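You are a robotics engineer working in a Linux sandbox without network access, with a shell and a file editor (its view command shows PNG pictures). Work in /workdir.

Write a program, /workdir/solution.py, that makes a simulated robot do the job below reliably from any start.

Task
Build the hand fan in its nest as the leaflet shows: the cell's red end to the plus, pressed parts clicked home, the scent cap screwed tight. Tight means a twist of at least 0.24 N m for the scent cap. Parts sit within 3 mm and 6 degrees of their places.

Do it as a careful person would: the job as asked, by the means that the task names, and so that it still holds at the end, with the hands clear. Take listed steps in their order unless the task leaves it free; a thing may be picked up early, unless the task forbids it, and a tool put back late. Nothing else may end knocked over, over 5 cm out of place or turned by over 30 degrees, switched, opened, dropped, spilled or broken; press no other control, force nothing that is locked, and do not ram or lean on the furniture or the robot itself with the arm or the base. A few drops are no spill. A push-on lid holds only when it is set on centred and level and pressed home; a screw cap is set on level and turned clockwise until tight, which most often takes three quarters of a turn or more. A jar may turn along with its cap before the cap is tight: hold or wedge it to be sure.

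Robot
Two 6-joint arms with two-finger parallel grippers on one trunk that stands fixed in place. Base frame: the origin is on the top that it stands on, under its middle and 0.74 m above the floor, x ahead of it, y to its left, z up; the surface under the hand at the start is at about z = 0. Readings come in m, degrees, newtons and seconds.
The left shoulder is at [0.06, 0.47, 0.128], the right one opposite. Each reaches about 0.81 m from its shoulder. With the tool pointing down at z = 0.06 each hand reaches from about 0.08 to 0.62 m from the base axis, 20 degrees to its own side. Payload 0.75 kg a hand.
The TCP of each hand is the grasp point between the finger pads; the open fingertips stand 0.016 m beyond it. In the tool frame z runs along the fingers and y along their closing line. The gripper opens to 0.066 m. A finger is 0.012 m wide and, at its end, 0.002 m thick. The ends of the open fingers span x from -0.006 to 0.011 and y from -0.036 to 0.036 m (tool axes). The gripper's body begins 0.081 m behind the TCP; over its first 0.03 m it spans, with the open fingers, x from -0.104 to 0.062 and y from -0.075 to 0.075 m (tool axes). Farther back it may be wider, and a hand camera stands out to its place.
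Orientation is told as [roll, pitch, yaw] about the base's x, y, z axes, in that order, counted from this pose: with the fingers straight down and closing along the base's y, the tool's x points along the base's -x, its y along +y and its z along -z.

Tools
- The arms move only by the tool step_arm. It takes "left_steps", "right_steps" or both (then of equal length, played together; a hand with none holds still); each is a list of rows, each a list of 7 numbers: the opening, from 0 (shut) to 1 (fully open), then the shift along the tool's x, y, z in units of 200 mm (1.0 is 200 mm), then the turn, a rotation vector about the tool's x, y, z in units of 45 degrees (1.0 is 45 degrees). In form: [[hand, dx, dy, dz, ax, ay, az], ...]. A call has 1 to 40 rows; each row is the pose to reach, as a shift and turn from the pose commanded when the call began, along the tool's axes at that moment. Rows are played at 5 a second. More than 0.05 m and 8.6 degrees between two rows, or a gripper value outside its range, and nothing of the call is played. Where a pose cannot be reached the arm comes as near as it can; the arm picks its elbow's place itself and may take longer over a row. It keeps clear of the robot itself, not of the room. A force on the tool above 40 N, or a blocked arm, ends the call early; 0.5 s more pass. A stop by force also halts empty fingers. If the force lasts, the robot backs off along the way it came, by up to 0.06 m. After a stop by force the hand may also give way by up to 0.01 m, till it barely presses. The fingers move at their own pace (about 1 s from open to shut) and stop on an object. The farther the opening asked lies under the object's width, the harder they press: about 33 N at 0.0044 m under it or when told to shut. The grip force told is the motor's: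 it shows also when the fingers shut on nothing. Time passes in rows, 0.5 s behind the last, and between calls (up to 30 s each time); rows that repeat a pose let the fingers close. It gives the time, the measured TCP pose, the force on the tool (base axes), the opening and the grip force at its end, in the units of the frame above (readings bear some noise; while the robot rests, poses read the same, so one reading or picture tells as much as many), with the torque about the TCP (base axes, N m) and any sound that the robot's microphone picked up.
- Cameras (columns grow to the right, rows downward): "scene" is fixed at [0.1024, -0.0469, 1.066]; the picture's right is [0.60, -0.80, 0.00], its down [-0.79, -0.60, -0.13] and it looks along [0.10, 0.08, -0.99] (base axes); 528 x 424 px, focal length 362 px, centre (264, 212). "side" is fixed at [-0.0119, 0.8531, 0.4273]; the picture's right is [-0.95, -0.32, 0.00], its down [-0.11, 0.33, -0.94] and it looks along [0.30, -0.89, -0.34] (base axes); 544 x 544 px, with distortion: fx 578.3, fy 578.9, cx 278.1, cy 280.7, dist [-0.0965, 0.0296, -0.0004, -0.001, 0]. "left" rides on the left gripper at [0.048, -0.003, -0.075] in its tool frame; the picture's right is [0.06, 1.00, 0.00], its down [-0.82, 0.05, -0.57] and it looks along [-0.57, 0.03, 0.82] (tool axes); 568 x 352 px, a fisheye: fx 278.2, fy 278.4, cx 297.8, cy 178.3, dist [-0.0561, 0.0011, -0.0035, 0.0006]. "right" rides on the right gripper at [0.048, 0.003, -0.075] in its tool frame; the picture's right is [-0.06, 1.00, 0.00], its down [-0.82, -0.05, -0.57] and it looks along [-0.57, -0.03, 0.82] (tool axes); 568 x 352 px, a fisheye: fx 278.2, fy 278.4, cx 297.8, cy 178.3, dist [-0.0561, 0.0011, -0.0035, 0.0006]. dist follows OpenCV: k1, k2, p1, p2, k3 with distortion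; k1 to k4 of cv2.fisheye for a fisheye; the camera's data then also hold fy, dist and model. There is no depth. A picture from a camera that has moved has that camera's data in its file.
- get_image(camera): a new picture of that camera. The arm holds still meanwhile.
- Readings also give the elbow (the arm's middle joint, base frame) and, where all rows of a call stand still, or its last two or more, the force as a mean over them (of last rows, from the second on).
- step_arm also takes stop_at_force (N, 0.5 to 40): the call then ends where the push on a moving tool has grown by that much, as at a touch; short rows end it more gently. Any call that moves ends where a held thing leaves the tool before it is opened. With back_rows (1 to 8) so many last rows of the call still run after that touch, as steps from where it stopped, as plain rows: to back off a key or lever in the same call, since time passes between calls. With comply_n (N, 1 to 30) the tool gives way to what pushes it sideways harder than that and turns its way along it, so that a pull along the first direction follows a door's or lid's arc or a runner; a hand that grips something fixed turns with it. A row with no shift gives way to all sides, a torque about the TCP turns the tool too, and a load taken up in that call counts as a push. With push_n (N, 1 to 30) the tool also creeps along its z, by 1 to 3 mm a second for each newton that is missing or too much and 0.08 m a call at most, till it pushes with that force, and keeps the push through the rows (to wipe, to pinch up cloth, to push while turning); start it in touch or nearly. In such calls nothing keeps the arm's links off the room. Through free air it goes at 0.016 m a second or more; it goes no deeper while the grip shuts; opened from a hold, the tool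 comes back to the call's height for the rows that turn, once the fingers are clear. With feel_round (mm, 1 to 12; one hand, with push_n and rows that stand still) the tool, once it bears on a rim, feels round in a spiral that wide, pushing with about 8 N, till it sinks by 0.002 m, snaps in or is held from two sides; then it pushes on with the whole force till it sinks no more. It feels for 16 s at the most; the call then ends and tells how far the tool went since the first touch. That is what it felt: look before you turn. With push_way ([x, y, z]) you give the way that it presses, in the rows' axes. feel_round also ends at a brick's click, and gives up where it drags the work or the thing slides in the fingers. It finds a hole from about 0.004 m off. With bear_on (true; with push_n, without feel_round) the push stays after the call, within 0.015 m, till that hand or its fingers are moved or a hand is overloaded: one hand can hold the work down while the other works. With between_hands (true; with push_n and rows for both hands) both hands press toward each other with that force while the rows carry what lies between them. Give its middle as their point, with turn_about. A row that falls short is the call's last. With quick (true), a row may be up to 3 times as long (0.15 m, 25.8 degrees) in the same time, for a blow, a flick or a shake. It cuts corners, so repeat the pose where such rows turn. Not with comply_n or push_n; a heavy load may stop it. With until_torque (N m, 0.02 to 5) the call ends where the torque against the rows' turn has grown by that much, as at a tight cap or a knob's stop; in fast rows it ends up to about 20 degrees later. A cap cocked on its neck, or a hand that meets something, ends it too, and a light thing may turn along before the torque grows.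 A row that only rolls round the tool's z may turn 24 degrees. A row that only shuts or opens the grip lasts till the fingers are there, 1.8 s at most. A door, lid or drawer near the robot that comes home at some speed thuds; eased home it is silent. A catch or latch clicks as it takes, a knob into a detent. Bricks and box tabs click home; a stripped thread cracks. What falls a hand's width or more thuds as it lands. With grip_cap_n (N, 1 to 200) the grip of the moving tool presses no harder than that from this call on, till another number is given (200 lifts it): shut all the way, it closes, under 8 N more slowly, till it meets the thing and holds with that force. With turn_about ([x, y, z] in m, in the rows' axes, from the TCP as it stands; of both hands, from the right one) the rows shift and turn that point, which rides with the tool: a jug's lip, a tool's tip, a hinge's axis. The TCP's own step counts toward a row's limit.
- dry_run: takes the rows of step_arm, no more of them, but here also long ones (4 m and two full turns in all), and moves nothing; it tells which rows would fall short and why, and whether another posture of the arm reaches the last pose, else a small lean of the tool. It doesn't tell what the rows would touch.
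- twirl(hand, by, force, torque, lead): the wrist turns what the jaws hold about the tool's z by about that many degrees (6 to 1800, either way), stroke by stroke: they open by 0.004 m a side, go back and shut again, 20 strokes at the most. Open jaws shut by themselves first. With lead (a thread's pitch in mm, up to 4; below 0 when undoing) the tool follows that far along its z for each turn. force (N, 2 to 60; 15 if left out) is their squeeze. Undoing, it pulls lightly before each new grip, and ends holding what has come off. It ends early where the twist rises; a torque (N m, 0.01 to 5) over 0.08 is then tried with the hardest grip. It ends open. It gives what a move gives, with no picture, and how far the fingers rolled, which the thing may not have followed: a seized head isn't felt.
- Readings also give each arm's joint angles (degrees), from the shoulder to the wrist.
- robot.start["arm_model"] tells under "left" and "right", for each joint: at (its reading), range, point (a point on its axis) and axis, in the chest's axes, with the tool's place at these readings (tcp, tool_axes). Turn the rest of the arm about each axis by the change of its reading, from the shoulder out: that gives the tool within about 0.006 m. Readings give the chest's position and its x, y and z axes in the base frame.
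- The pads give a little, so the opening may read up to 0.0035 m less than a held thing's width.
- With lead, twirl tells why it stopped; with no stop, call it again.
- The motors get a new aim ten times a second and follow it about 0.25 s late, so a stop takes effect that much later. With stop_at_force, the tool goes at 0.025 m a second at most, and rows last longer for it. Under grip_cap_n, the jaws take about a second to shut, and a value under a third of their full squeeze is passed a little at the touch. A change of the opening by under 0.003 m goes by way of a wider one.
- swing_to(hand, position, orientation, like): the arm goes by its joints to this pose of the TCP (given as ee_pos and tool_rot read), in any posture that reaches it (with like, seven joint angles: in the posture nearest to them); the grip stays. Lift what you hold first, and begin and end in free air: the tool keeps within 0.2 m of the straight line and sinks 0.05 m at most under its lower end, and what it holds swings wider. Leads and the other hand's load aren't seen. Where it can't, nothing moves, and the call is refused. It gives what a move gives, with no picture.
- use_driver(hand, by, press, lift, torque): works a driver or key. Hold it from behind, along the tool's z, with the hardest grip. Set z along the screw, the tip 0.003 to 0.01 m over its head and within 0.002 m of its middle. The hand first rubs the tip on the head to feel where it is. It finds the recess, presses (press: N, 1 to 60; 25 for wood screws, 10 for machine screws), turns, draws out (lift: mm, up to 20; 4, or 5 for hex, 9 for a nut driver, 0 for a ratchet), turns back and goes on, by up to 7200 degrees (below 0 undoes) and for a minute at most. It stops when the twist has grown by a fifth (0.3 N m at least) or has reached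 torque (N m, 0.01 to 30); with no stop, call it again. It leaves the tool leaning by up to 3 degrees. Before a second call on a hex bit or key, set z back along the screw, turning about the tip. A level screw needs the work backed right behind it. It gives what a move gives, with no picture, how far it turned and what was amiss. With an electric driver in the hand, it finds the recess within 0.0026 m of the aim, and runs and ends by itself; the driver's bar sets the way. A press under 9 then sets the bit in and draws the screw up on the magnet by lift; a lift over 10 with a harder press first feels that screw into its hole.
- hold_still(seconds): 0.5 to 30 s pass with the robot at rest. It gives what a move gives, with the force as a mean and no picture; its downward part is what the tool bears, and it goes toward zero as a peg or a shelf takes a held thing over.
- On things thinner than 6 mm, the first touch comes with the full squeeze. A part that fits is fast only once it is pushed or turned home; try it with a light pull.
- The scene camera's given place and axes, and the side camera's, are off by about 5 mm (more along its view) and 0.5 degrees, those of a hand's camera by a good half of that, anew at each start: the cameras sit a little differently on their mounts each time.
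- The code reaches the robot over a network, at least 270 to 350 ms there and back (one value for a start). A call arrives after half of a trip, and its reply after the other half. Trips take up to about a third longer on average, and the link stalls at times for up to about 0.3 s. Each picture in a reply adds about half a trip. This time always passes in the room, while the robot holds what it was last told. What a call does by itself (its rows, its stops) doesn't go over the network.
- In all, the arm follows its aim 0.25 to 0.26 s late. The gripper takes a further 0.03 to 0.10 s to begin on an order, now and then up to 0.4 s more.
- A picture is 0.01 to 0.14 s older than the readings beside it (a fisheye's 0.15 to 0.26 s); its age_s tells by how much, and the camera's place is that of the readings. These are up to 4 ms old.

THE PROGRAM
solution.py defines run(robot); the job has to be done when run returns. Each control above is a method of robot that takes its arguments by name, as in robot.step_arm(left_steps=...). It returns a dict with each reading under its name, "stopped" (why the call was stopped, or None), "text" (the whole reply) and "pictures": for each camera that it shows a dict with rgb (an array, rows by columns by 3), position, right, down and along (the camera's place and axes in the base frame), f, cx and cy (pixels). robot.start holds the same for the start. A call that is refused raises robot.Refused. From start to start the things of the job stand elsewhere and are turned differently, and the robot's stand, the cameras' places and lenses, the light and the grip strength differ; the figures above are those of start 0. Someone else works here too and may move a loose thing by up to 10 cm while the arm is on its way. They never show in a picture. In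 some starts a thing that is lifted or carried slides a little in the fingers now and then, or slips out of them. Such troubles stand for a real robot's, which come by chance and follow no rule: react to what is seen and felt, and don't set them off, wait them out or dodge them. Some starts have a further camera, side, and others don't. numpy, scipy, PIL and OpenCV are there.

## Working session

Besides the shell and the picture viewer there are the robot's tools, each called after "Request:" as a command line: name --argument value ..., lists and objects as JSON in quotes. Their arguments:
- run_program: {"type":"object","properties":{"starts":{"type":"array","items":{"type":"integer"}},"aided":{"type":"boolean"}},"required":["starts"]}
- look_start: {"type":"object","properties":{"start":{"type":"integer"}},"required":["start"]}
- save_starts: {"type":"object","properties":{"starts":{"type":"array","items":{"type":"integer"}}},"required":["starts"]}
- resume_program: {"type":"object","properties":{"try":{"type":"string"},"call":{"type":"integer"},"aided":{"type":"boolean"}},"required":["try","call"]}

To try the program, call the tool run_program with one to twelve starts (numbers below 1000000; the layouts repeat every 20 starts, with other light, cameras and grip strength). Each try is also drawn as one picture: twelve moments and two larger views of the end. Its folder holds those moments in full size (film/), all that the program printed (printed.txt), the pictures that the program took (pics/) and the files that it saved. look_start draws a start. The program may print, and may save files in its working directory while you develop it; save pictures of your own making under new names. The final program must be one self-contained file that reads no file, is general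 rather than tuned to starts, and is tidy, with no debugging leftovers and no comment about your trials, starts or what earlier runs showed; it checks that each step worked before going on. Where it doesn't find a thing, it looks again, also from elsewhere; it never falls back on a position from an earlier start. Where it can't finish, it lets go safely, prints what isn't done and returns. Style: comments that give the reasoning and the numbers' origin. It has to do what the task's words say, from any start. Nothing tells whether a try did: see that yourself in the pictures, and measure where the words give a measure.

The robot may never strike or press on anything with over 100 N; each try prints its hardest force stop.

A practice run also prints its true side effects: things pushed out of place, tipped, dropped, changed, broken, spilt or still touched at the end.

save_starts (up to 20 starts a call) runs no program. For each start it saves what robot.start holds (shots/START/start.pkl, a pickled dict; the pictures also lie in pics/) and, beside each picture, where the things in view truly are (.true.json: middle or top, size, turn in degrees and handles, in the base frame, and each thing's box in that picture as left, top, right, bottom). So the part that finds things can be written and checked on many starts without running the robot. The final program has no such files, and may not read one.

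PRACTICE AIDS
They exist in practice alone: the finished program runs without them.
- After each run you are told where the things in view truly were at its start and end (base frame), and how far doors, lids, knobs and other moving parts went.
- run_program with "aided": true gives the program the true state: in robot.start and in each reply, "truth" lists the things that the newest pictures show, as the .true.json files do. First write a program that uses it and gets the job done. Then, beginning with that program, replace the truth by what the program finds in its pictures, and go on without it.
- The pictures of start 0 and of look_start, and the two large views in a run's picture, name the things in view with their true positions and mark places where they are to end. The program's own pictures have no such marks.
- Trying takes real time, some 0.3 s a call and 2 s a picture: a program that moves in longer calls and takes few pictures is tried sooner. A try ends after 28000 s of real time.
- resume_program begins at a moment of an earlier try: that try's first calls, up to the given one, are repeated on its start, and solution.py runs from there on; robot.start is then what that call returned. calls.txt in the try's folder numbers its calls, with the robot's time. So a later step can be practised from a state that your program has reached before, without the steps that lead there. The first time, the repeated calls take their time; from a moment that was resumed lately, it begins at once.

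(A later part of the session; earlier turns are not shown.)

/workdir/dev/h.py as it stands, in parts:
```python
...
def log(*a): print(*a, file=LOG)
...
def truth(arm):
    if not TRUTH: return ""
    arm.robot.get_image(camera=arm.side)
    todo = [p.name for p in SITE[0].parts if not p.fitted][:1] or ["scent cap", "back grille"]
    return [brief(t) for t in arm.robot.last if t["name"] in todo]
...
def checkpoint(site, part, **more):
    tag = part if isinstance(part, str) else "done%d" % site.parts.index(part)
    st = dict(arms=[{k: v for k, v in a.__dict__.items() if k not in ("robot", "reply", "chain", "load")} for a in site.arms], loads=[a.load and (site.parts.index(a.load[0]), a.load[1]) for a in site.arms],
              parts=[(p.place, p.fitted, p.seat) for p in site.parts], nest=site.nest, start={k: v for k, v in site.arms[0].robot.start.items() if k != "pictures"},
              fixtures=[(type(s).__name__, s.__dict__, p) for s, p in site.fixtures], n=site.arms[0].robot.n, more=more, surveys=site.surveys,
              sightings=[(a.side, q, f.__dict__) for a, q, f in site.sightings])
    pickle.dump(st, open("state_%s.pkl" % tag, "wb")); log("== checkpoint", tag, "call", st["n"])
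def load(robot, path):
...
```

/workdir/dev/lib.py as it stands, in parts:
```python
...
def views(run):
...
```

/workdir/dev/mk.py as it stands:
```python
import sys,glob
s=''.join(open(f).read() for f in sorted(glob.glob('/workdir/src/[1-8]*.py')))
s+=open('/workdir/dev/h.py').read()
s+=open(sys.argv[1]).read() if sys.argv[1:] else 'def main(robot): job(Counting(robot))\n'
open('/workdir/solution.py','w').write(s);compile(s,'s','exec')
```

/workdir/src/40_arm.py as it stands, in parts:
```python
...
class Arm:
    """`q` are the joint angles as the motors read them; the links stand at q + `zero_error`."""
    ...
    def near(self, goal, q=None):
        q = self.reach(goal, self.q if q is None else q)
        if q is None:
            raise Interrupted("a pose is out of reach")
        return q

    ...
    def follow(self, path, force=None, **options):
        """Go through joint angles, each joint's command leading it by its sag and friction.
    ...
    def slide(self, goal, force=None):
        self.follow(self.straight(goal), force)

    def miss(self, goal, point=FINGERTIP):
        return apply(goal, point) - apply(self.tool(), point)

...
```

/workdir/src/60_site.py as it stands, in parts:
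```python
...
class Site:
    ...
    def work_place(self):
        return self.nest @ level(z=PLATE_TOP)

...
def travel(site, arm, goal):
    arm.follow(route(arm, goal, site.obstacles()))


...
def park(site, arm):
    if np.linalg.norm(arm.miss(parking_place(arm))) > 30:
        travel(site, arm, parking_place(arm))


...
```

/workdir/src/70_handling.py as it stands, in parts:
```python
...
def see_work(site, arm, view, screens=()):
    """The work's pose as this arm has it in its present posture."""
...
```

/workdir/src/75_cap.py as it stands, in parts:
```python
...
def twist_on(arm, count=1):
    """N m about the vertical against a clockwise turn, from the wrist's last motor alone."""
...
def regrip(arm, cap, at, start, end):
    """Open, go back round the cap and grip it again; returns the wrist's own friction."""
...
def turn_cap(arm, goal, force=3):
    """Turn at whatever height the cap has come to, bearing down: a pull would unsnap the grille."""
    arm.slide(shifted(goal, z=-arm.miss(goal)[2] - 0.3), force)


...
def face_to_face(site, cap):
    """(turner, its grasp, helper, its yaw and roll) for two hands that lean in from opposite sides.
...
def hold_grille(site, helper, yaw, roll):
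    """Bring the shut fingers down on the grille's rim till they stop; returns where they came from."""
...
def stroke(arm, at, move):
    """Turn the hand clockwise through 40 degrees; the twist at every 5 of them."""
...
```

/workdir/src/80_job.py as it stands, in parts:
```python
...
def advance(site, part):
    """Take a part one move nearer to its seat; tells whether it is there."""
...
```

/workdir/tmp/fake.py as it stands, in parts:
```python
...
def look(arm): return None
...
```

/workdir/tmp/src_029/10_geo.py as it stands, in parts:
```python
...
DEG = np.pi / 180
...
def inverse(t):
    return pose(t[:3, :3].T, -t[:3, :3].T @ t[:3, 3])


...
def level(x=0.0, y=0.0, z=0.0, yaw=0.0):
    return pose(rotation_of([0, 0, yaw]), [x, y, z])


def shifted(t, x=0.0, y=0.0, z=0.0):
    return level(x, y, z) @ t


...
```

```bash
cd /workdir && for s in 41 71 50 52 54 55; do echo "== $s"; grep "    turn" runs/034_start$s/notes.txt | awk '{printf "%s:%.2f ", $2, $4-$5}' | sed 's/-inf/x/g'; echo; done; grep "    turn" runs/034_start55/notes.txt | tail -12; grep -A3 "## tighten" runs/034_start55/notes.txt | cut -c1-200; grep "stroke" runs/034_start55/notes.txt | cut -c1-250 | sed -n '1,3p;16,19p'
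```

```text
== 41
0:0.06 15:0.14 30:0.07 45:0.08 60:0.00 75:0.04 90:0.01 105:0.02 120:0.07 135:0.07 150:0.00 165:0.06 180:0.05 195:-0.01 210:0.07 225:0.06 240:0.09 255:0.06 270:0.09 285:0.09 300:0.06 315:0.07 330:0.01 345:-0.01 360:0.03 375:0.06 390:0.06 405:0.06 420:0.02 435:0.01 450:0.00 465:0.06 480:0.03 495:0.04 510:0.04 525:0.05 540:-0.04 555:-0.02 570:0.03 585:0.05 600:0.00 615:0.02 630:0.00 645:0.04 660:0.04 675:0.06 690:0.19 705:0.15 720:0.24 735:0.29 750:0.26 765:0.26 
== 71
0:0.11 15:0.15 30:0.11 45:0.11 60:0.05 75:0.07 90:0.05 105:0.07 120:0.05 135:0.03 150:0.08 165:0.03 180:0.02 195:0.02 210:0.05 225:0.02 240:0.08 255:0.05 270:0.03 285:0.03 300:-0.01 315:0.02 330:0.02 345:0.01 360:0.04 375:0.01 390:0.00 405:0.04 420:0.02 435:0.03 450:0.00 465:0.03 480:0.01 495:0.06 510:0.05 525:0.09 540:0.00 555:0.04 570:0.04 585:0.03 600:0.04 615:0.07 630:0.06 645:0.06 660:0.02 675:0.09 690:0.15 705:0.22 720:0.21 735:0.30 750:0.20 
== 50
0:0.08 15:0.07 30:0.08 45:0.08 60:0.02 75:-0.01 90:0.04 105:0.01 120:0.03 135:0.02 150:0.02 165:0.09 180:0.03 195:0.02 210:0.01 225:0.03 240:0.05 255:0.02 270:0.05 285:0.12 300:-0.01 315:-0.01 330:0.02 345:0.04 360:-0.01 375:0.04 390:0.06 405:0.03 420:0.03 435:0.00 450:0.05 465:0.09 480:0.04 495:0.04 510:0.07 525:0.04 540:0.01 555:0.06 570:0.06 585:0.04 600:0.08 615:0.06 630:0.05 645:0.10 660:0.02 675:0.03 690:0.18 705:0.21 720:0.21 735:0.25 
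== 52
0:0.14 15:0.08 30:0.06 45:0.12 60:0.03 75:0.03 90:0.03 105:0.02 120:0.04 135:0.01 150:0.06 165:0.06 180:-0.02 195:0.00 210:-0.02 225:0.04 240:0.02 255:0.03 270:-0.01 285:-0.01 300:0.05 315:0.04 330:0.05 345:0.02 360:0.01 375:0.01 390:0.02 405:0.02 420:0.05 435:0.08 450:0.06 465:0.02 480:0.02 495:0.04 510:0.05 525:0.06 540:0.00 555:0.03 570:0.01 585:-0.01 600:-0.01 615:0.00 630:0.02 645:-0.02 660:0.07 675:0.10 690:0.23 705:0.26 720:0.28 735:0.23 
== 54
0:0.08 15:0.10 30:0.09 45:0.13 60:0.00 75:-0.01 90:0.02 105:0.01 120:0.01 135:0.04 150:0.03 165:0.05 180:-0.03 195:-0.03 210:0.03 225:-0.04 240:0.01 255:-0.01 270:0.05 285:0.04 300:0.00 315:0.00 330:0.02 345:0.01 360:0.01 375:0.02 390:0.02 405:0.03 420:0.04 435:0.04 450:0.03 465:0.05 480:0.02 495:0.08 510:0.03 525:0.09 540:0.02 555:0.04 570:0.02 585:0.04 600:-0.02 615:0.04 630:0.07 645:0.04 660:0.04 675:0.00 690:0.12 705:0.15 720:0.22 735:0.24 750:0.12 765:0.18 780:0.18 795:0.17 810:0.13 825:0.22 840:0.16 855:0.13 870:0.23 885:0.13 900:0.10 915:0.14 930:0.13 945:0.19 960:0.14 975:0.12 990:0.20 1005:0.16 1020:0.11 1035:0.14 1050:0.14 1065:0.14 1080:0.18 1095:0.15 1110:0.13 1125:0.18 1140:0.19 1155:0.16 1170:0.17 1185:0.18 
== 55
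0:0.11 15:0.08 30:0.08 45:0.09 
    turn 0 -15 0.11 inf [-0.12  0.17  1.33] 28.8 []
    turn 15 -30 0.08 inf [-0.37 -0.28  1.65] 28.8 []
    turn 30 -45 0.08 inf [ 0.01 -0.03  1.38] 28.8 []
    turn 45 -60 0.09 inf [-0.45  0.29  1.18] 28.8 []
## tighten right [330.  90.]
  v113 r work sup 0.58 n 646 [-0.78  0.53  1.24  0.22  0.02 -0.6 ]
  v114 l work sup 0.58 n 539 [ 0.96  2.52  0.12  0.42 -0.18 -0.01]
  helper [ 0.74 -0.84  1.47] [ 2.1 -2.9 14.5]
--
## tighten right [330.  90.]
  v115 r work sup 0.68 n 634 [-0.68  0.25  1.26  0.11  0.01 -0.37]
  v116 l work sup 0.65 n 513 [ 0.89  2.57  0.14  0.45 -0.09  0.09]
  helper [ 0.7  -0.87  1.77] [ 0.2 -1.3 12.5]
  stroke -0.07 [0.06 0.08 0.08 0.1  0.09 0.1  0.07 0.1 ] [] ['grille [349 -60  53] y-128 t0', 'nt cap [349 -60  72] y128 t0']
  stroke 0.03 [0.06 0.08 0.08 0.1  0.09 0.1  0.07 0.1 ] [] ['grille [349 -60  53] y-128 t0', 'nt cap [349 -60  72] y88 t0']
  stroke 0.04 [0.06 0.08 0.08 0.1  0.09 0.1  0.07 0.1 ] [] ['grille [349 -60  53] y-128 t0', 'nt cap [349 -60  72] y49 t0']
  stroke 0.03 [0.06 0.08 0.08 0.1  0.09 0.1  0.07 0.1 ] [] ['grille [349 -60  53] y-128 t0', 'nt cap [349 -60  70] y-103 t0']
  stroke 0.23 [0.06 0.08 0.08 0.1  0.09 0.1  0.07 0.1 ] [] ['grille [349 -60  53] y-131 t0', 'nt cap [349 -60  70] y-124 t0']
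  stroke 0.28 [0.06 0.08 0.08 0.1  0.09 0.1  0.07 0.1 ] [] ['grille [349 -61  53] y-134 t0', 'nt cap [349 -61  70] y-128 t0']
  stroke 0.30 [0.06 0.08 0.08 0.1  0.09 0.1  0.07 0.1 ] [] ['grille [349 -61  53] y-137 t0', 'nt cap [349 -61  70] y-133 t0']
```

```bash
cd /workdir && cat > dev/exp_grip.py <<'EOF'
def main(robot):
    site,_=load(robot,'/workdir/runs/034_start52/state_done10.pkl'); cap=site.parts[-1]
    turner, grasp, helper, yaw, roll = face_to_face(site, cap)
    park(site, helper)
    turner.opening = cap.width + 11
    travel(site, turner, shifted(site.work_place() @ cap.seat @ grasp, z=22))
    place = see_work(site, turner, look(turner)) @ cap.seat
    def at(angle): return place @ level(yaw=angle * DEG) @ grasp
    turner.slide(at(0)); turner.slide(at(20))
    friction = stroke(turner, at, Arm.slide)
    log("friction",friction)
    away = hold_grille(site, helper, yaw, roll)
    global CAP_GRIP
    for g in (31,200,200,15,31,200):
        CAP_GRIP=g
        regrip(turner, cap, at, -20, 20)
        log("grip",g,turner.squeeze,turner.width,truth(turner))
        tw=stroke(turner, at, lambda a,goal:a.slide(goal,1))-friction
        log("   ",tw,"%.2f"%tw[1:].mean(),turner.squeeze,-turner.miss(at(-20)),turner.force,turner.heard,truth(turner))
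EOF
python3 dev/mk.py dev/exp_grip.py
```

```text
(no output)
```

Request:
resume_program --try "034_start52" --call 867 --aided true

```text
start 52: the program ran to its end; ended at 1381 s after 133 calls; force stops 0; side effects: hf grille is still touched; hf cap is still touched; picture: runs/037_start52/film.png
truly, at the start (base frame, m): front shell middle [0.268, 0.056, 0.017], turned -49.0 degrees; power key middle [0.323, -0.169, 0.006], turned -84.0 degrees; speed board middle [0.136, 0.215, 0.014], turned 147.0 degrees; scent pad middle [0.2, -0.14, 0.005], turned -158.0 degrees; motor middle [0.228, 0.197, 0.014], turned 114.0 degrees; five-blade impeller middle [0.373, 0.246, 0.008], turned -68.0 degrees; short cell middle [0.28, -0.129, 0.009], turned -81.0 degrees; handle cover middle [0.323, -0.248, 0.01], turned 87.0 degrees; speed wheel middle [0.245, -0.273, 0.006], turned 176.0 degrees; back grille middle [0.351, -0.332, 0.015], turned -102.0 degrees; scent cap middle [0.23, -0.324, 0.007], turned 164.0 degrees; short cell rest middle [0.27, -0.175, 0.004], turned 0.0 degrees; hand fan leaflet middle [0.544, -0.046, 0.133], turned -90.0 degrees; three-blade propeller middle [0.334, -0.469, 0.01], turned -70.0 degrees; speed knob middle [0.23, -0.5, 0.007], turned -90.0 degrees
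truly, at the end (base frame, m): front shell middle [0.297, -0.06, 0.027], turned -90.0 degrees; power key middle [0.293, -0.06, 0.028], turned -126.0 degrees; speed board middle [0.293, -0.059, 0.049], turned -90.0 degrees; scent pad middle [0.349, -0.06, 0.068], turned 126.0 degrees; motor middle [0.349, -0.06, 0.03], turned 74.0 degrees; five-blade impeller middle [0.349, -0.06, 0.042], turned -133.0 degrees; short cell middle [0.243, -0.06, 0.037], turned -90.0 degrees; handle cover middle [0.26, -0.06, 0.045], turned -90.0 degrees; speed wheel middle [0.293, -0.059, 0.061], turned -163.0 degrees; back grille middle [0.349, -0.06, 0.053], turned -135.0 degrees; scent cap middle [0.349, -0.06, 0.07], turned 119.0 degrees; short cell rest middle [0.27, -0.175, 0.004], turned 0.0 degrees; hand fan leaflet middle [0.544, -0.046, 0.133], turned -90.0 degrees; three-blade propeller middle [0.334, -0.469, 0.01], turned -70.0 degrees
```

```bash
cd /workdir && cat runs/037_start52/notes.txt | cut -c1-250
```

```text
  v0 r work sup 0.64 n 756 [ 0.2  -0.44  1.7   0.08 -0.31 -0.65]
friction [ 0.01  0.06  0.    0.01  0.05  0.05 -0.01  0.02]
  v1 l work sup 0.66 n 511 [ 0.75 -1.6   3.79 -0.35 -0.14 -0.41]
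  helper [ 0.23 -1.54  0.34] [-5.9  6.8 12.5]
grip 31 24.1 29.0 ['grille [350 -61  53] y-84 t0', 'nt cap [350 -61  70] y170 t0']
    [0.26 0.18 0.27 0.24 0.26 0.36 0.32 0.28] 0.27 24.1 [-0.48 -0.5   0.19] [ 5.8  6.7 -0.4] [] ['grille [349 -60  53] y-94 t1', 'nt cap [349 -59  70] y159 t1']
grip 200 24.3 29.1 ['grille [349 -60  53] y-94 t0', 'nt cap [349 -60  70] y160 t0']
    [0.28 0.25 0.29 0.27 0.2  0.22 0.32 0.33] 0.27 23.9 [-1.1  -1.34 -0.74] [ 7.1  5.3 -1.4] [] ['grille [349 -60  53] y-102 t1', 'nt cap [349 -59  70] y151 t1']
grip 200 24.2 28.8 ['grille [349 -60  53] y-102 t0', 'nt cap [349 -60  70] y152 t0']
    [0.27 0.29 0.36 0.39 0.24 0.21 0.29 0.21] 0.28 24.2 [-0.62  0.09 -0.41] [5.7 6.3 0.2] [] ['grille [349 -60  53] y-110 t0', 'nt cap [349 -60  70] y143 t0']
grip 15 13.8 29.3 ['grille [349 -60  53] y-110 t0', 'nt cap [349 -60  70] y144 t0']
    [0.14 0.18 0.2  0.27 0.19 0.14 0.13 0.12] 0.18 13.1 [-1.09 -1.93 -1.33] [ 6.7  7.1 -1. ] [] ['grille [349 -60  53] y-112 t0', 'nt cap [349 -60  70] y142 t0']
grip 31 24.1 28.5 ['grille [349 -60  53] y-112 t0', 'nt cap [349 -60  70] y142 t0']
    [0.28 0.22 0.26 0.27 0.28 0.31 0.37 0.24] 0.28 24.1 [-0.46 -0.37 -0.09] [ 5.8  6.4 -0.1] [] ['grille [349 -60  53] y-123 t0', 'nt cap [349 -60  70] y130 t0']
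grip 200 24.2 28.8 ['grille [349 -60  53] y-123 t0', 'nt cap [349 -60  70] y131 t0']
    [0.36 0.23 0.31 0.31 0.22 0.2  0.27 0.32] 0.27 23.9 [-0.58 -0.58 -0.19] [6.5 7.8 0.5] [] ['grille [349 -60  53] y-135 t0', 'nt cap [349 -60  70] y119 t0']
cpu 2.5317769200000004
```

```bash
cd /workdir && python3 - <<'EOF'
import pickle
v=pickle.load(open('runs/037_start52/views.pkl','rb'))
for t in v[-1]['truth']: 
    if t['name'] in('scent cap','back grille'): print(t)
EOF
ls runs/037_start52; cat runs/037_start52/printed.txt | head; tail -3 runs/037_start52/calls.txt | cut -c1-300
```

```text
{'name': 'back grille', 'centre': [0.35, -0.061, 0.053], 'size': [0.07, 0.07, 0.029], 'yaw': -84.0, 'tilt': 0, 'foot_top_z': [0.038, 0.067]}
{'name': 'scent cap', 'centre': [0.35, -0.061, 0.07], 'size': [0.03, 0.03, 0.013], 'yaw': 170.0, 'tilt': 0, 'foot_top_z': [0.063, 0.076]}
calls.txt
film
film.png
notes.txt
pics
printed.txt
solution.py
views.pkl
998 1379.6 s step_arm
999 1380.7 s step_arm
1000 1381.0 s get_image
```

```bash
cd /workdir && grep "checkpoint done9" runs/034_start41/notes.txt; cat > dev/exp_grip.py <<'EOF'
def rel(arm):
    arm.robot.get_image(camera=arm.side); d={t['name']:t['yaw'] for t in arm.robot.last}
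    return "grille %s rel %s"%(d.get('back grille'), (d.get('scent cap',np.nan)-d.get('back grille',np.nan))%360)
_rd=run_down
def run_down(site, arm, goal, held):
    cap=site.parts[-1]
    def at(angle): return shifted(goal @ held, z=1.5) @ level(yaw=angle * DEG) @ inverse(held)
    angle=0
    for turned in range(0,630,15):
        if angle<=-45: regrip(arm,cap,at,angle,45); angle=45
        angle-=15; turn_cap(arm,at(angle))
def main(robot):
    site,_=load(robot,'/workdir/runs/034_start41/state_done9.pkl'); cap=site.parts[-1]
    advance(site,cap); checkpoint(site,'capped')
    turner, grasp, helper, yaw, roll = face_to_face(site, cap)
    park(site, helper)
    turner.opening = cap.width + 11
    travel(site, turner, shifted(site.work_place() @ cap.seat @ grasp, z=22))
    place = see_work(site, turner, look(turner)) @ cap.seat
    def at(angle): return place @ level(yaw=angle * DEG) @ grasp
    turner.slide(at(0)); turner.slide(at(20))
    friction = (stroke(turner, at, Arm.slide))
    log("friction",friction); friction=friction.mean()
    away = hold_grille(site, helper, yaw, roll)
    global CAP_GRIP
    for g in (6,6,6,6,6,9,9,12,12,15,15,18,18,21,21,24,24,27,27,31,31,200,200):
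        CAP_GRIP=g
        regrip(turner, cap, at, -20, 20)
        tw=stroke(turner, at, lambda a,goal:a.slide(goal,0.5))-friction
        log("grip",g,turner.squeeze,tw,"%.2f"%tw[1:].mean(),turner.heard,rel(turner))
EOF
python3 dev/mk.py dev/exp_grip.py
```

```text
== checkpoint done9 call 721
```

Request:
resume_program --try "034_start41" --call 721 --aided true

```text
start 41: the program ran to its end; ended at 1102 s after 65 calls; force stops 0; side effects: hf grille is still touched; hf pad is still touched; picture: runs/038_start41/film.png
truly, at the start (base frame, m): front shell middle [0.172, 0.059, 0.017], turned 35.0 degrees; power key middle [0.331, 0.295, 0.006], turned 113.0 degrees; speed board middle [0.556, 0.313, 0.014], turned 162.0 degrees; scent pad middle [0.387, -0.026, 0.005], turned 76.0 degrees; motor middle [0.177, 0.337, 0.014], turned -144.0 degrees; five-blade impeller middle [0.361, 0.217, 0.008], turned -165.0 degrees; short cell middle [0.38, 0.146, 0.009], turned 80.0 degrees; handle cover middle [0.399, -0.168, 0.01], turned 155.0 degrees; speed wheel middle [0.286, -0.292, 0.006], turned 178.0 degrees; back grille middle [0.511, -0.237, 0.015], turned 172.0 degrees; scent cap middle [0.231, -0.169, 0.007], turned 1.0 degrees; short cell rest middle [0.32, -0.075, 0.004], turned 0.0 degrees; hand fan leaflet middle [0.56, 0.047, 0.133], turned -92.0 degrees; three-blade propeller middle [0.384, -0.369, 0.01], turned -70.0 degrees; speed knob middle [0.28, -0.4, 0.007], turned -90.0 degrees
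truly, at the end (base frame, m): front shell middle [0.348, 0.04, 0.027], turned -90.0 degrees; scent pad middle [0.401, 0.04, 0.068], turned 96.0 degrees; motor middle [0.401, 0.041, 0.03], turned -84.0 degrees; five-blade impeller middle [0.401, 0.041, 0.042], turned -166.0 degrees; handle cover middle [0.311, 0.04, 0.046], turned -90.0 degrees; speed wheel middle [0.345, 0.041, 0.061], turned -140.0 degrees; back grille middle [0.401, 0.041, 0.053], turned -163.0 degrees; scent cap middle [0.141, -0.005, 0.007], turned 19.0 degrees; short cell rest middle [0.32, -0.075, 0.004], turned 0.0 degrees; hand fan leaflet middle [0.562, 0.049, 0.133], turned -93.0 degrees; three-blade propeller middle [0.384, -0.369, 0.01], turned -70.0 degrees; speed knob middle [0.28, -0.4, 0.007], turned -90.0 degrees
CRASH        ~~~~^^^^^^^
  File "solution.py", line 2053, in main
    regrip(turner, cap, at, -20, 20)
    ~~~~~~^^^^^^^^^^^^^^^^^^^^^^^^^^
  File "solution.py", line 1762, in regrip
    raise Interrupted("the fingers did not close on the cap")
<run_path>.Interrupted: the fingers did not close on the cap
```

```bash
cd /workdir && grep -E "^grip|friction|Trace|Error|helper" runs/038_start41/notes.txt | cut -c1-250
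```

```text
friction [0.03 0.05 0.06 0.04 0.06 0.06 0.07 0.08]
  helper [0.56 0.65 0.71] [ 1.6  0.1 13.8]
Traceback (most recent call last):
```

```bash
cd /workdir && sed -i "s/    advance(site,cap); checkpoint(site,'capped')/    persist(site,'cap',lambda: advance(site,cap),5); checkpoint(site,'capped')/" dev/exp_grip.py && python3 dev/mk.py dev/exp_grip.py; grep -n '!m' runs/034_start41/notes.txt
```

```text
54:!m long cell [ 255. -595.   13.] -> [ 295. -595.   13.] tilt 0
62:!m long cell [ 295. -595.   13.] -> [ 255. -595.   13.] tilt 0
63:!m long cell [ 255. -595.   13.] -> [ 295. -595.   13.] tilt 0
85:!m long cell [ 295. -595.   13.] -> [ 255. -595.   13.] tilt 0
142:!m motor [399.  41.  30.] -> [401.  41.  30.] tilt 0
143:!m five-blade impeller [399.  41.  42.] -> [401.  41.  42.] tilt 0
151:!m long cell [ 255. -595.   13.] -> [ 295. -595.   13.] tilt 0
173:!m long cell [ 295. -595.   13.] -> [ 255. -595.   13.] tilt 0
198:!m power key [345.  40.  28.] -> [343.  40.  28.] tilt 0
199:!m speed board [345.  41.  49.] -> [343.  41.  49.] tilt 0
200:!m motor [401.  40.  30.] -> [399.  40.  30.] tilt 0
201:!m five-blade impeller [401.  41.  42.] -> [399.  41.  42.] tilt 0
202:!m long cell [ 255. -595.   13.] -> [ 295. -595.   13.] tilt 0
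227:!m long cell [ 295. -595.   13.] -> [ 255. -595.   13.] tilt 0
228:!m long cell [ 255. -595.   13.] -> [ 295. -595.   13.] tilt 0
257:!m long cell [ 295. -595.   13.] -> [ 255. -595.   13.] tilt 0
258:!m long cell [ 255. -595.   13.] -> [ 295. -595.   13.] tilt 0
277:!m long cell [ 295. -595.   13.] -> [ 255. -595.   13.] tilt 0
```

Request:
resume_program --try "034_start41" --call 721 --aided true

```text
start 41: the program ran to its end; ended at 1774 s after 603 calls; force stops 0; side effects: hf grille is still touched; hf cap is still touched; picture: runs/039_start41/film.png
truly, at the start (base frame, m): front shell middle [0.172, 0.059, 0.017], turned 35.0 degrees; power key middle [0.331, 0.295, 0.006], turned 113.0 degrees; speed board middle [0.556, 0.313, 0.014], turned 162.0 degrees; scent pad middle [0.387, -0.026, 0.005], turned 76.0 degrees; motor middle [0.177, 0.337, 0.014], turned -144.0 degrees; five-blade impeller middle [0.361, 0.217, 0.008], turned -165.0 degrees; short cell middle [0.38, 0.146, 0.009], turned 80.0 degrees; handle cover middle [0.399, -0.168, 0.01], turned 155.0 degrees; speed wheel middle [0.286, -0.292, 0.006], turned 178.0 degrees; back grille middle [0.511, -0.237, 0.015], turned 172.0 degrees; scent cap middle [0.231, -0.169, 0.007], turned 1.0 degrees; short cell rest middle [0.32, -0.075, 0.004], turned 0.0 degrees; hand fan leaflet middle [0.56, 0.047, 0.133], turned -92.0 degrees; three-blade propeller middle [0.384, -0.369, 0.01], turned -70.0 degrees; speed knob middle [0.28, -0.4, 0.007], turned -90.0 degrees
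truly, at the end (base frame, m): front shell middle [0.348, 0.04, 0.028], turned -91.0 degrees; scent pad middle [0.4, 0.038, 0.069], turned 18.0 degrees; motor middle [0.4, 0.039, 0.03], turned -85.0 degrees; five-blade impeller middle [0.4, 0.039, 0.043], turned -167.0 degrees; handle cover middle [0.311, 0.039, 0.046], turned -91.0 degrees; speed wheel middle [0.344, 0.039, 0.061], turned -141.0 degrees; back grille middle [0.4, 0.038, 0.053], turned 116.0 degrees; scent cap middle [0.4, 0.038, 0.07], turned -21.0 degrees; short cell rest middle [0.32, -0.075, 0.004], turned 0.0 degrees; hand fan leaflet middle [0.562, 0.049, 0.133], turned -93.0 degrees; three-blade propeller middle [0.384, -0.369, 0.01], turned -70.0 degrees; speed knob middle [0.28, -0.4, 0.007], turned -90.0 degrees
```

```bash
cd /workdir && grep -E "^grip|friction|Trace|Error|helper|checkp" runs/039_start41/notes.txt | cut -c1-250
```

```text
== checkpoint capped call 919
friction [0.01 0.1  0.04 0.02 0.05 0.03 0.05 0.08]
  helper [1.05 0.83 0.86] [-1.9 -2.2 11.9]
grip 6 4.9 [ 0.08  0.01  0.    0.04  0.01 -0.    0.06  0.1 ] 0.03 ['pop'] grille 176.0 rel 295.0
grip 6 6.0 [ 0.01  0.03 -0.06  0.01  0.02 -0.04  0.03  0.05] 0.00 ['pop'] grille 176.0 rel 256.0
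grip 6 5.9 [-0.03  0.09  0.13  0.11  0.14  0.09  0.12  0.09] 0.11 ['pop'] grille 176.0 rel 245.0
grip 6 5.8 [0.09 0.16 0.05 0.05 0.11 0.08 0.11 0.07] 0.09 ['pop'] grille 176.0 rel 245.0
grip 6 6.7 [0.02 0.07 0.06 0.04 0.15 0.08 0.1  0.11] 0.09 ['pop'] grille 176.0 rel 244.0
grip 9 8.5 [0.14 0.15 0.06 0.05 0.12 0.24 0.12 0.21] 0.14 ['pop'] grille 176.0 rel 242.0
grip 9 9.0 [0.09 0.12 0.1  0.06 0.15 0.15 0.11 0.15] 0.12 ['pop'] grille 175.0 rel 242.0
grip 12 11.8 [0.16 0.1  0.14 0.09 0.09 0.23 0.24 0.19] 0.16 ['pop'] grille 175.0 rel 239.0
grip 12 12.7 [0.15 0.2  0.17 0.17 0.1  0.14 0.23 0.23] 0.18 ['pop'] grille 174.0 rel 237.0
grip 15 14.9 [0.23 0.22 0.22 0.27 0.14 0.14 0.21 0.36] 0.22 ['pop'] grille 172.0 rel 236.0
grip 15 14.6 [0.13 0.21 0.19 0.21 0.21 0.16 0.17 0.26] 0.20 ['pop'] grille 170.0 rel 236.0
grip 18 19.1 [0.1  0.26 0.26 0.28 0.24 0.29 0.24 0.21] 0.25 ['pop'] grille 165.0 rel 236.0
grip 18 18.1 [0.12 0.07 0.25 0.27 0.23 0.23 0.26 0.21] 0.22 ['pop'] grille 162.0 rel 235.0
grip 21 17.9 [0.21 0.18 0.16 0.24 0.28 0.23 0.25 0.26] 0.23 ['pop'] grille 159.0 rel 234.0
grip 21 18.2 [0.19 0.16 0.13 0.13 0.23 0.26 0.24 0.24] 0.20 ['pop'] grille 156.0 rel 234.0
grip 24 21.4 [0.29 0.27 0.28 0.18 0.19 0.36 0.4  0.35] 0.29 ['pop'] grille 150.0 rel 234.0
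grip 24 20.8 [0.29 0.27 0.3  0.3  0.22 0.22 0.27 0.37] 0.28 ['pop'] grille 145.0 rel 233.0
grip 27 24.5 [0.22 0.28 0.32 0.33 0.26 0.36 0.32 0.31] 0.31 ['pop'] grille 138.0 rel 233.0
grip 27 22.4 [0.2  0.25 0.31 0.39 0.36 0.42 0.26 0.27] 0.32 ['pop'] grille 135.0 rel 232.0
grip 31 31.2 [0.36 0.28 0.3  0.4  0.38 0.4  0.45 0.43] 0.38 ['pop'] grille 127.0 rel 229.0
grip 31 30.7 [0.43 0.41 0.42 0.46 0.44 0.41 0.34 0.39] 0.41 ['pop'] grille 121.0 rel 222.0
grip 200 30.8 [0.31 0.3  0.38 0.37 0.45 0.28 0.33 0.25] 0.34 ['pop'] grille 118.0 rel 222.0
grip 200 30.6 [0.31 0.3  0.33 0.47 0.42 0.42 0.28 0.22] 0.35 ['pop'] grille 116.0 rel 223.0
```

```bash
cd /workdir && grep -n -B12 -A6 "heard: pop" runs/039_start41/notes.txt | cut -c1-220; grep -l "pop" runs/*/notes.txt
```

```text
13-  v5 l scent cap held sup 0.96 n 50 [ 0.18  0.89 -0.55  0.27 -0.1   0.  ] nt cap [142  -5  23] y19 t0
14-  v6 l scent cap held sup 0.80 n 51 [-0.07  0.04  0.12 -0.05  0.23 -0.  ] nt cap [403 151  88] y60 t0
15-  v7 l scent cap held sup 0.75 n 51 [-0.1  -0.07 -0.2   0.11  0.15  0.  ] nt cap [400  40  88] y60 t0
16-  v8 l work sup 0.62 n 442 [ 0.32 -0.48  0.29 -0.23 -0.13 -0.24]
17-  peck (0, 0) [-0.01 -0.31 12.24]
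18-    F 0 [ 0.62 -1.   10.56] [-1.3  0.8  1.5] []
19-    F 0 [ 0.03 -0.83  8.34] [-0.3 -0.9  1.4] []
20-    F 0 [ 0.25 -0.34  6.76] [ 1.9 -2.8  3.3] []
21-    F 0 [ 0.04 -0.06  4.47] [ 2.9 -3.3  2.8] []
22-    press 2 [ 0.03 -0.5   3.76] [ 3.9 -4.2 10.1] []
23-    press 2 [ 0.04 -0.52  3.77] [ 3.1 -4.8 10. ] []
24-    press 4 [ 0.03 -0.56  3.74] [ 0.6 -3.1 11.2] []
25:   [883] step_arm None ['heard: pop']
26-== checkpoint capped call 919
27-  v9 l work sup 0.56 n 744 [-2.06  0.36  0.45  0.04  0.58  0.32]
28-friction [0.01 0.1  0.04 0.02 0.05 0.03 0.05 0.08]
29-  v10 r work sup 0.69 n 487 [-0.86  2.5   2.94  0.3   0.05 -0.07]
30-   [938] step_arm None ['heard: snap']
31-  helper [1.05 0.83 0.86] [-1.9 -2.2 11.9]
runs/029_start60/notes.txt
runs/039_start41/notes.txt
```

```bash
cd /workdir && cat > dev/exp_grip.py <<'EOF'
def rel(arm):
    arm.robot.get_image(camera=arm.side); d={t['name']:t['yaw'] for t in arm.robot.last}
    return "grille %s rel %s"%(d.get('back grille'), (d.get('scent cap',np.nan)-d.get('back grille',np.nan))%360)
def main(robot):
    site,_=load(robot,'/workdir/runs/039_start41/state_capped.pkl'); cap=site.parts[-1]
    turner, grasp, helper, yaw, roll = face_to_face(site, cap)
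    park(site, helper)
    turner.opening = cap.width + 11
    travel(site, turner, shifted(site.work_place() @ cap.seat @ grasp, z=22))
    place = see_work(site, turner, look(turner)) @ cap.seat
    def at(angle): return place @ level(yaw=angle * DEG) @ grasp
    turner.slide(at(0)); turner.slide(at(20))
    friction = (stroke(turner, at, Arm.slide))
    log("friction",friction); friction=friction.mean()
    away = hold_grille(site, helper, yaw, roll)
    global CAP_GRIP
    for g,mode in [(12,'slow')]*4+[(12,'fast')]*3+[(12,'quick')]*3+[(15,'slow')]*2+[(15,'fast')]*2+[(15,'quick')]*3+[(21,'slow')]*2+[(21,'fast')]*2+[(21,'quick')]*2:
        CAP_GRIP=g
        regrip(turner, cap, at, -20, 20)
        if mode=='slow': tw=stroke(turner, at, lambda a,goal:a.slide(goal,0.5))-friction
        else:
            path=[turner.q]
            for a in (np.linspace(20,-20,7)[1:] if mode=='fast' else (0,-20)): path.append(turner.near(at(a),path[-1]))
            if mode=='fast': turner.follow(path[1:],0.5)
            else:
                sp=turner.spaced; turner.spaced=lambda c:c; turner.follow(path[1:]+path[-1:],0.5,quick=True); del turner.spaced
            tw=np.array([twist_on(turner)-friction]*2)
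        log("grip",g,mode,turner.squeeze,"%.2f"%tw[1:].mean(),turner.heard,rel(turner))
EOF
python3 dev/mk.py dev/exp_grip.py
```

```text
(no output)
```

Request:
resume_program --try "039_start41" --call 919 --aided true

```text
start 41: the program ran to its end; ended at 1709 s after 337 calls; force stops 0; side effects: hf grille is still touched; hf cap is still touched; picture: runs/040_start41/film.png
truly, at the start (base frame, m): front shell middle [0.172, 0.059, 0.017], turned 35.0 degrees; power key middle [0.331, 0.295, 0.006], turned 113.0 degrees; speed board middle [0.556, 0.313, 0.014], turned 162.0 degrees; scent pad middle [0.387, -0.026, 0.005], turned 76.0 degrees; motor middle [0.177, 0.337, 0.014], turned -144.0 degrees; five-blade impeller middle [0.361, 0.217, 0.008], turned -165.0 degrees; short cell middle [0.38, 0.146, 0.009], turned 80.0 degrees; handle cover middle [0.399, -0.168, 0.01], turned 155.0 degrees; speed wheel middle [0.286, -0.292, 0.006], turned 178.0 degrees; back grille middle [0.511, -0.237, 0.015], turned 172.0 degrees; scent cap middle [0.231, -0.169, 0.007], turned 1.0 degrees; short cell rest middle [0.32, -0.075, 0.004], turned 0.0 degrees; hand fan leaflet middle [0.56, 0.047, 0.133], turned -92.0 degrees; three-blade propeller middle [0.384, -0.369, 0.01], turned -70.0 degrees; speed knob middle [0.28, -0.4, 0.007], turned -90.0 degrees
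truly, at the end (base frame, m): front shell middle [0.348, 0.041, 0.027], turned -90.0 degrees; scent pad middle [0.4, 0.04, 0.068], turned 76.0 degrees; motor middle [0.401, 0.041, 0.03], turned -84.0 degrees; five-blade impeller middle [0.401, 0.041, 0.042], turned -166.0 degrees; handle cover middle [0.312, 0.041, 0.046], turned -90.0 degrees; speed wheel middle [0.345, 0.041, 0.061], turned -140.0 degrees; back grille middle [0.401, 0.041, 0.053], turned 173.0 degrees; scent cap middle [0.401, 0.041, 0.07], turned 45.0 degrees; short cell rest middle [0.32, -0.075, 0.004], turned 0.0 degrees; hand fan leaflet middle [0.562, 0.049, 0.133], turned -93.0 degrees; three-blade propeller middle [0.384, -0.369, 0.01], turned -70.0 degrees; speed knob middle [0.28, -0.4, 0.007], turned -90.0 degrees
```

```bash
cd /workdir && grep -E "^grip|friction|Trace|Error|helper|checkp|heard" runs/040_start41/notes.txt | cut -c1-250
```

```text
friction [0.06 0.09 0.02 0.06 0.08 0.03 0.04 0.07]
   [941] step_arm None ['heard: snap']
  helper [1.14 1.25 0.9 ] [-7.2 -8.6 13.2]
grip 12 slow 10.9 0.05 ['pop'] grille -165.0 rel 277.0
grip 12 slow 10.7 0.06 ['pop'] grille -165.0 rel 243.0
grip 12 slow 11.8 0.15 ['pop'] grille -165.0 rel 240.0
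grip 12 slow 9.9 0.14 ['pop'] grille -165.0 rel 240.0
grip 12 fast 10.6 0.06 ['pop'] grille -165.0 rel 238.0
grip 12 fast 10.0 0.14 ['pop'] grille -165.0 rel 238.0
grip 12 fast 11.1 0.06 ['pop'] grille -165.0 rel 238.0
grip 12 quick 10.3 0.14 ['pop'] grille -165.0 rel 235.0
grip 12 quick 10.9 0.14 ['pop'] grille -166.0 rel 235.0
grip 12 quick 10.8 0.15 ['pop'] grille -166.0 rel 235.0
grip 15 slow 14.8 0.15 ['pop'] grille -167.0 rel 235.0
grip 15 slow 12.4 0.18 ['pop'] grille -168.0 rel 234.0
grip 15 fast 15.6 0.22 ['pop'] grille -169.0 rel 235.0
grip 15 fast 15.6 0.13 ['pop'] grille -170.0 rel 235.0
grip 15 quick 15.3 0.16 ['pop'] grille -170.0 rel 234.0
grip 15 quick 14.9 0.22 ['pop'] grille -171.0 rel 234.0
grip 15 quick 15.5 0.20 ['pop'] grille -171.0 rel 232.0
grip 21 slow 17.8 0.21 ['pop'] grille -176.0 rel 232.0
grip 21 slow 18.5 0.21 ['pop'] grille 178.0 rel 232.0
grip 21 fast 17.9 0.28 ['pop'] grille 176.0 rel 232.0
grip 21 fast 17.8 0.29 ['pop'] grille 175.0 rel 232.0
grip 21 quick 17.8 0.18 ['pop'] grille 174.0 rel 232.0
grip 21 quick 17.7 0.15 ['pop'] grille 173.0 rel 232.0
```

```bash
cd /workdir && sed -i "s/    for g,mode in .*/    for g,mode in [(24,'slow')]*4+[(24,'quick')]*4+[(27,'slow')]*2+[(27,'quick')]*3+[(200,'slow')]*3+[(200,'quick')]*6:/" dev/exp_grip.py && python3 dev/mk.py dev/exp_grip.py
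```

```text
(no output)
```

Request:
resume_program --try "039_start41" --call 919 --aided true

```text
start 41: the program ran to its end; ended at 1681 s after 321 calls; force stops 0; side effects: hf grille is still touched; hf cap is still touched; picture: runs/041_start41/film.png
truly, at the start (base frame, m): front shell middle [0.172, 0.059, 0.017], turned 35.0 degrees; power key middle [0.331, 0.295, 0.006], turned 113.0 degrees; speed board middle [0.556, 0.313, 0.014], turned 162.0 degrees; scent pad middle [0.387, -0.026, 0.005], turned 76.0 degrees; motor middle [0.177, 0.337, 0.014], turned -144.0 degrees; five-blade impeller middle [0.361, 0.217, 0.008], turned -165.0 degrees; short cell middle [0.38, 0.146, 0.009], turned 80.0 degrees; handle cover middle [0.399, -0.168, 0.01], turned 155.0 degrees; speed wheel middle [0.286, -0.292, 0.006], turned 178.0 degrees; back grille middle [0.511, -0.237, 0.015], turned 172.0 degrees; scent cap middle [0.231, -0.169, 0.007], turned 1.0 degrees; short cell rest middle [0.32, -0.075, 0.004], turned 0.0 degrees; hand fan leaflet middle [0.56, 0.047, 0.133], turned -92.0 degrees; three-blade propeller middle [0.384, -0.369, 0.01], turned -70.0 degrees; speed knob middle [0.28, -0.4, 0.007], turned -90.0 degrees
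truly, at the end (base frame, m): front shell middle [0.348, 0.04, 0.027], turned -91.0 degrees; motor middle [0.4, 0.039, 0.03], turned -85.0 degrees; five-blade impeller middle [0.4, 0.04, 0.042], turned -167.0 degrees; handle cover middle [0.311, 0.04, 0.046], turned -91.0 degrees; speed wheel middle [0.344, 0.04, 0.061], turned -141.0 degrees; back grille middle [0.4, 0.039, 0.053], turned 138.0 degrees; scent cap middle [0.4, 0.039, 0.07], turned 1.0 degrees; short cell rest middle [0.32, -0.075, 0.004], turned 0.0 degrees; hand fan leaflet middle [0.562, 0.049, 0.133], turned -93.0 degrees; three-blade propeller middle [0.384, -0.369, 0.01], turned -70.0 degrees; speed knob middle [0.28, -0.4, 0.007], turned -90.0 degrees
```

```bash
cd /workdir && grep -E "^grip|friction|Trace|Error|helper|checkp|heard" runs/041_start41/notes.txt | cut -c1-250
```

```text
friction [0.06 0.09 0.03 0.03 0.04 0.06 0.06 0.08]
   [941] step_arm None ['heard: snap']
  helper [1.21 0.05 0.56] [-0.4 -2.6 15. ]
grip 24 slow 21.1 0.06 ['pop'] grille -166.0 rel 278.0
grip 24 slow 20.5 0.11 ['pop'] grille -166.0 rel 241.0
grip 24 slow 21.1 0.29 ['pop'] grille -169.0 rel 233.0
grip 24 slow 21.5 0.27 ['pop'] grille -172.0 rel 233.0
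grip 24 quick 22.2 0.27 ['pop'] grille -173.0 rel 230.0
grip 24 quick 21.8 0.35 ['pop'] grille -175.0 rel 224.0
grip 24 quick 20.8 0.30 ['pop'] grille -177.0 rel 224.0
grip 24 quick 20.2 0.26 ['pop'] grille -178.0 rel 223.0
grip 27 slow 24.0 0.30 ['pop'] grille 174.0 rel 223.0
grip 27 slow 24.3 0.29 ['pop'] grille 165.0 rel 223.0
grip 27 quick 25.1 0.33 ['pop'] grille 163.0 rel 222.0
grip 27 quick 24.3 0.35 ['pop'] grille 160.0 rel 223.0
grip 27 quick 24.5 0.33 ['pop'] grille 158.0 rel 223.0
grip 200 slow 31.1 0.39 ['pop'] grille 149.0 rel 223.0
grip 200 slow 31.4 0.36 ['pop'] grille 143.0 rel 223.0
grip 200 slow 31.0 0.35 ['pop'] grille 141.0 rel 222.0
grip 200 quick 31.0 0.40 ['pop'] grille 142.0 rel 222.0
grip 200 quick 31.4 0.17 ['pop'] grille 141.0 rel 223.0
grip 200 quick 31.0 0.21 ['pop'] grille 141.0 rel 223.0
grip 200 quick 30.5 0.41 ['pop'] grille 140.0 rel 222.0
grip 200 quick 30.7 0.39 ['pop'] grille 139.0 rel 223.0
grip 200 quick 30.8 0.50 ['pop'] grille 138.0 rel 223.0
```

```bash
cd /workdir && grep -n -B8 -A10 '!! short cell' runs/034_start52/notes.txt | cut -c1-230 | head -60; python3 - <<'EOF'
import glob,re,collections,numpy as np
D=collections.defaultdict(list)
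for f in glob.glob('/workdir/runs/0[23]*/notes.txt'):
    name=None
    for l in open(f):
        if l.startswith('## '): name=l[3:].split(' left')[0].split(' right')[0]
        m=re.match(r'  miss \[(.*?)\]',l)
        if m: D[name].append([float(x) for x in m.group(1).split()])
for k,v in D.items():
    v=np.array(v); print(k,len(v),'z',np.sort(v[:,2]).round(1)[[0,1,2,-3,-2,-1]],'xy',np.sort(np.hypot(v[:,0],v[:,1])).round(1)[-3:])
EOF
```

```text
173-      ~ 439 None [0.54 1.74 2.7 ] [0.5 2.8 9.5] [-0.07  0.09 -0.23  0.14  0.04  0.14]
174-      ~ 440 None [0.55 1.72 2.69] [ 0.41  2.66 10.09] [-0.07  0.09 -0.23  0.14  0.04  0.14]
175-      ~ 441 None [0.55 1.72 2.69] [-0.12  2.5  10.15] [-0.07  0.09 -0.23  0.14  0.04  0.14]
176-      ~ 442 None [0.56 1.73 2.68] [0.   2.43 9.81] [-0.07  0.09 -0.23  0.14  0.04  0.14]
177-      ~ 443 None [0.57 1.74 2.68] [-0.09  2.27  9.59] [-0.07  0.09 -0.23  0.14  0.04  0.14]
178-      ~ 444 None [0.57 1.74 2.68] [-0.23  2.02  9.69] [-0.07  0.09 -0.23  0.14  0.04  0.14]
179-      ~ 445 None [0.57 1.75 2.7 ] [0.03 2.11 9.48] [-0.07  0.09 -0.23  0.14  0.04  0.14]
180-      ~ 446 None [0.57 1.75 2.7 ] [-0.29  2.17  9.43] [-0.07  0.09 -0.23  0.14  0.04  0.14]
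181:!! short cell the hand does not get to it ['t cell [ 280 -129    9] y-81 t0'] ['t cell [ 280 -129    9] y-81 t0'] None
182-      mark short cell [1.64 0.01]
183-      short cell merit 0.65 [ 277.5 -130. ] [0.99 0.87]
184-      mark short cell [ 1.66 -0.  ]
185-   found short cell (array([ 278.55, -128.75]), 9)
186-      mark handle cover [-0.63 -0.17]
187-      handle cover merit 0.90 [ 322.5 -247.5] [0.88 0.93]
188-      mark handle cover [ 1.44 -0.63]
189-   found handle cover (array([ 323.25, -246.36]), 177)
190-      speed wheel merit 0.86 [ 242.5 -272.5] [0.77 0.87]
191-   found speed wheel (array([ 245.16, -267.87]), 0)
speed wheel 19 z [-1.8 -1.1 -1.   0.9  1.   1.8] xy [2.1 2.1 2.2]
front shell 29 z [-4.1 -3.6 -2.4  2.1  2.3  2.8] xy [2.3 2.3 2.4]
motor 16 z [-1.4 -0.6 -0.3  0.7  1.2  1.6] xy [1.4 1.4 1.5]
five-blade impeller 16 z [-0.5 -0.3 -0.2  1.1  1.2  2.7] xy [1.  1.2 1.3]
power key 17 z [-0.8 -0.7 -0.2  1.2  1.8  2.7] xy [2.2 2.5 2.9]
speed board 22 z [-12.2  -6.8  -1.6   1.6   1.9   2. ] xy [1.8 6.  9.9]
short cell 15 z [-2.8 -2.4 -0.6  1.1  1.2  2. ] xy [1.5 1.8 2.3]
handle cover 18 z [-5.2 -1.4 -1.4  1.5  1.6  1.9] xy [2.  2.1 2.2]
back grille 24 z [-1.3 -1.2 -0.8  1.5  1.6  2.1] xy [1.4 1.6 1.7]
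scent pad 14 z [-2.2 -1.1  0.1  1.6  1.6  1.6] xy [1.7 2.  2.6]
scent cap 20 z [-2.3 -1.3 -0.6  1.5  1.6  1.6] xy [1.6 1.8 2.2]
```

```bash
cd /workdir && python3 - <<'EOF'
import glob,pickle,numpy as np
np.set_printoptions(suppress=True,precision=2,linewidth=200)
for r in sorted(glob.glob('runs/029*')+glob.glob('runs/034*')+glob.glob('runs/028*')):
    L=[]
    for f in sorted(glob.glob(r+'/state_done*.pkl')):
        st=pickle.load(open(f,'rb'))
        L+= [np.degrees(a['learnt']) for a in st['arms']]
    if L:
        L=np.array(L); print(r[5:], 'sag min',L[:,:,0].min(0),'max',L[:,:,0].max(0),'fr',L[:,:3,1].min(0),L[:,:3,1].max(0))
EOF
```

```text
029_start41 sag min [-0.65 -0.13 -0.7  -0.1  -0.15 -0.43] max [0.15 0.41 0.1  0.28 0.29 0.29] fr [-0.02  0.1   0.12] [0.08 0.17 0.2 ]
029_start60 sag min [-0.97 -0.25 -0.57 -0.17 -0.32 -0.64] max [0.18 0.38 0.3  0.13 0.3  0.2 ] fr [-0.07  0.06  0.12] [0.06 0.22 0.25]
029_start73 sag min [-0.17 -0.7  -0.76 -0.59 -0.44 -0.41] max [0.21 0.34 0.34 0.09 0.11 0.19] fr [0.05 0.1  0.09] [0.07 0.15 0.21]
034_start41 sag min [-0.2  -0.13 -0.78 -0.17 -0.19 -0.26] max [0.48 0.41 0.06 0.14 0.42 0.53] fr [-0.02  0.09  0.13] [0.1  0.18 0.19]
034_start50 sag min [-0.45 -0.17 -1.22 -0.15 -0.71 -0.33] max [0.45 0.66 0.38 0.19 0.45 0.43] fr [-0.06 -0.06 -0.04] [0.06 0.19 0.22]
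034_start52 sag min [-0.93 -0.36 -0.43 -0.1  -0.29 -0.91] max [0.41 0.48 0.43 0.26 0.29 0.59] fr [-0.03  0.13  0.09] [0.11 0.18 0.28]
034_start54 sag min [-0.66 -0.45 -0.6  -0.21 -0.19 -0.74] max [0.13 0.5  0.46 0.21 0.47 0.33] fr [0.05 0.11 0.19] [0.14 0.2  0.3 ]
034_start55 sag min [-0.61 -0.27 -0.65 -0.22 -0.52 -0.46] max [0.18 0.44 0.22 0.16 0.35 0.2 ] fr [-0.05  0.16  0.09] [0.17 0.22 0.32]
034_start71 sag min [-0.14 -0.03 -0.5  -0.16 -0.29 -0.32] max [0.13 0.66 0.14 0.38 0.25 0.19] fr [0.02 0.06 0.03] [0.07 0.15 0.26]
```

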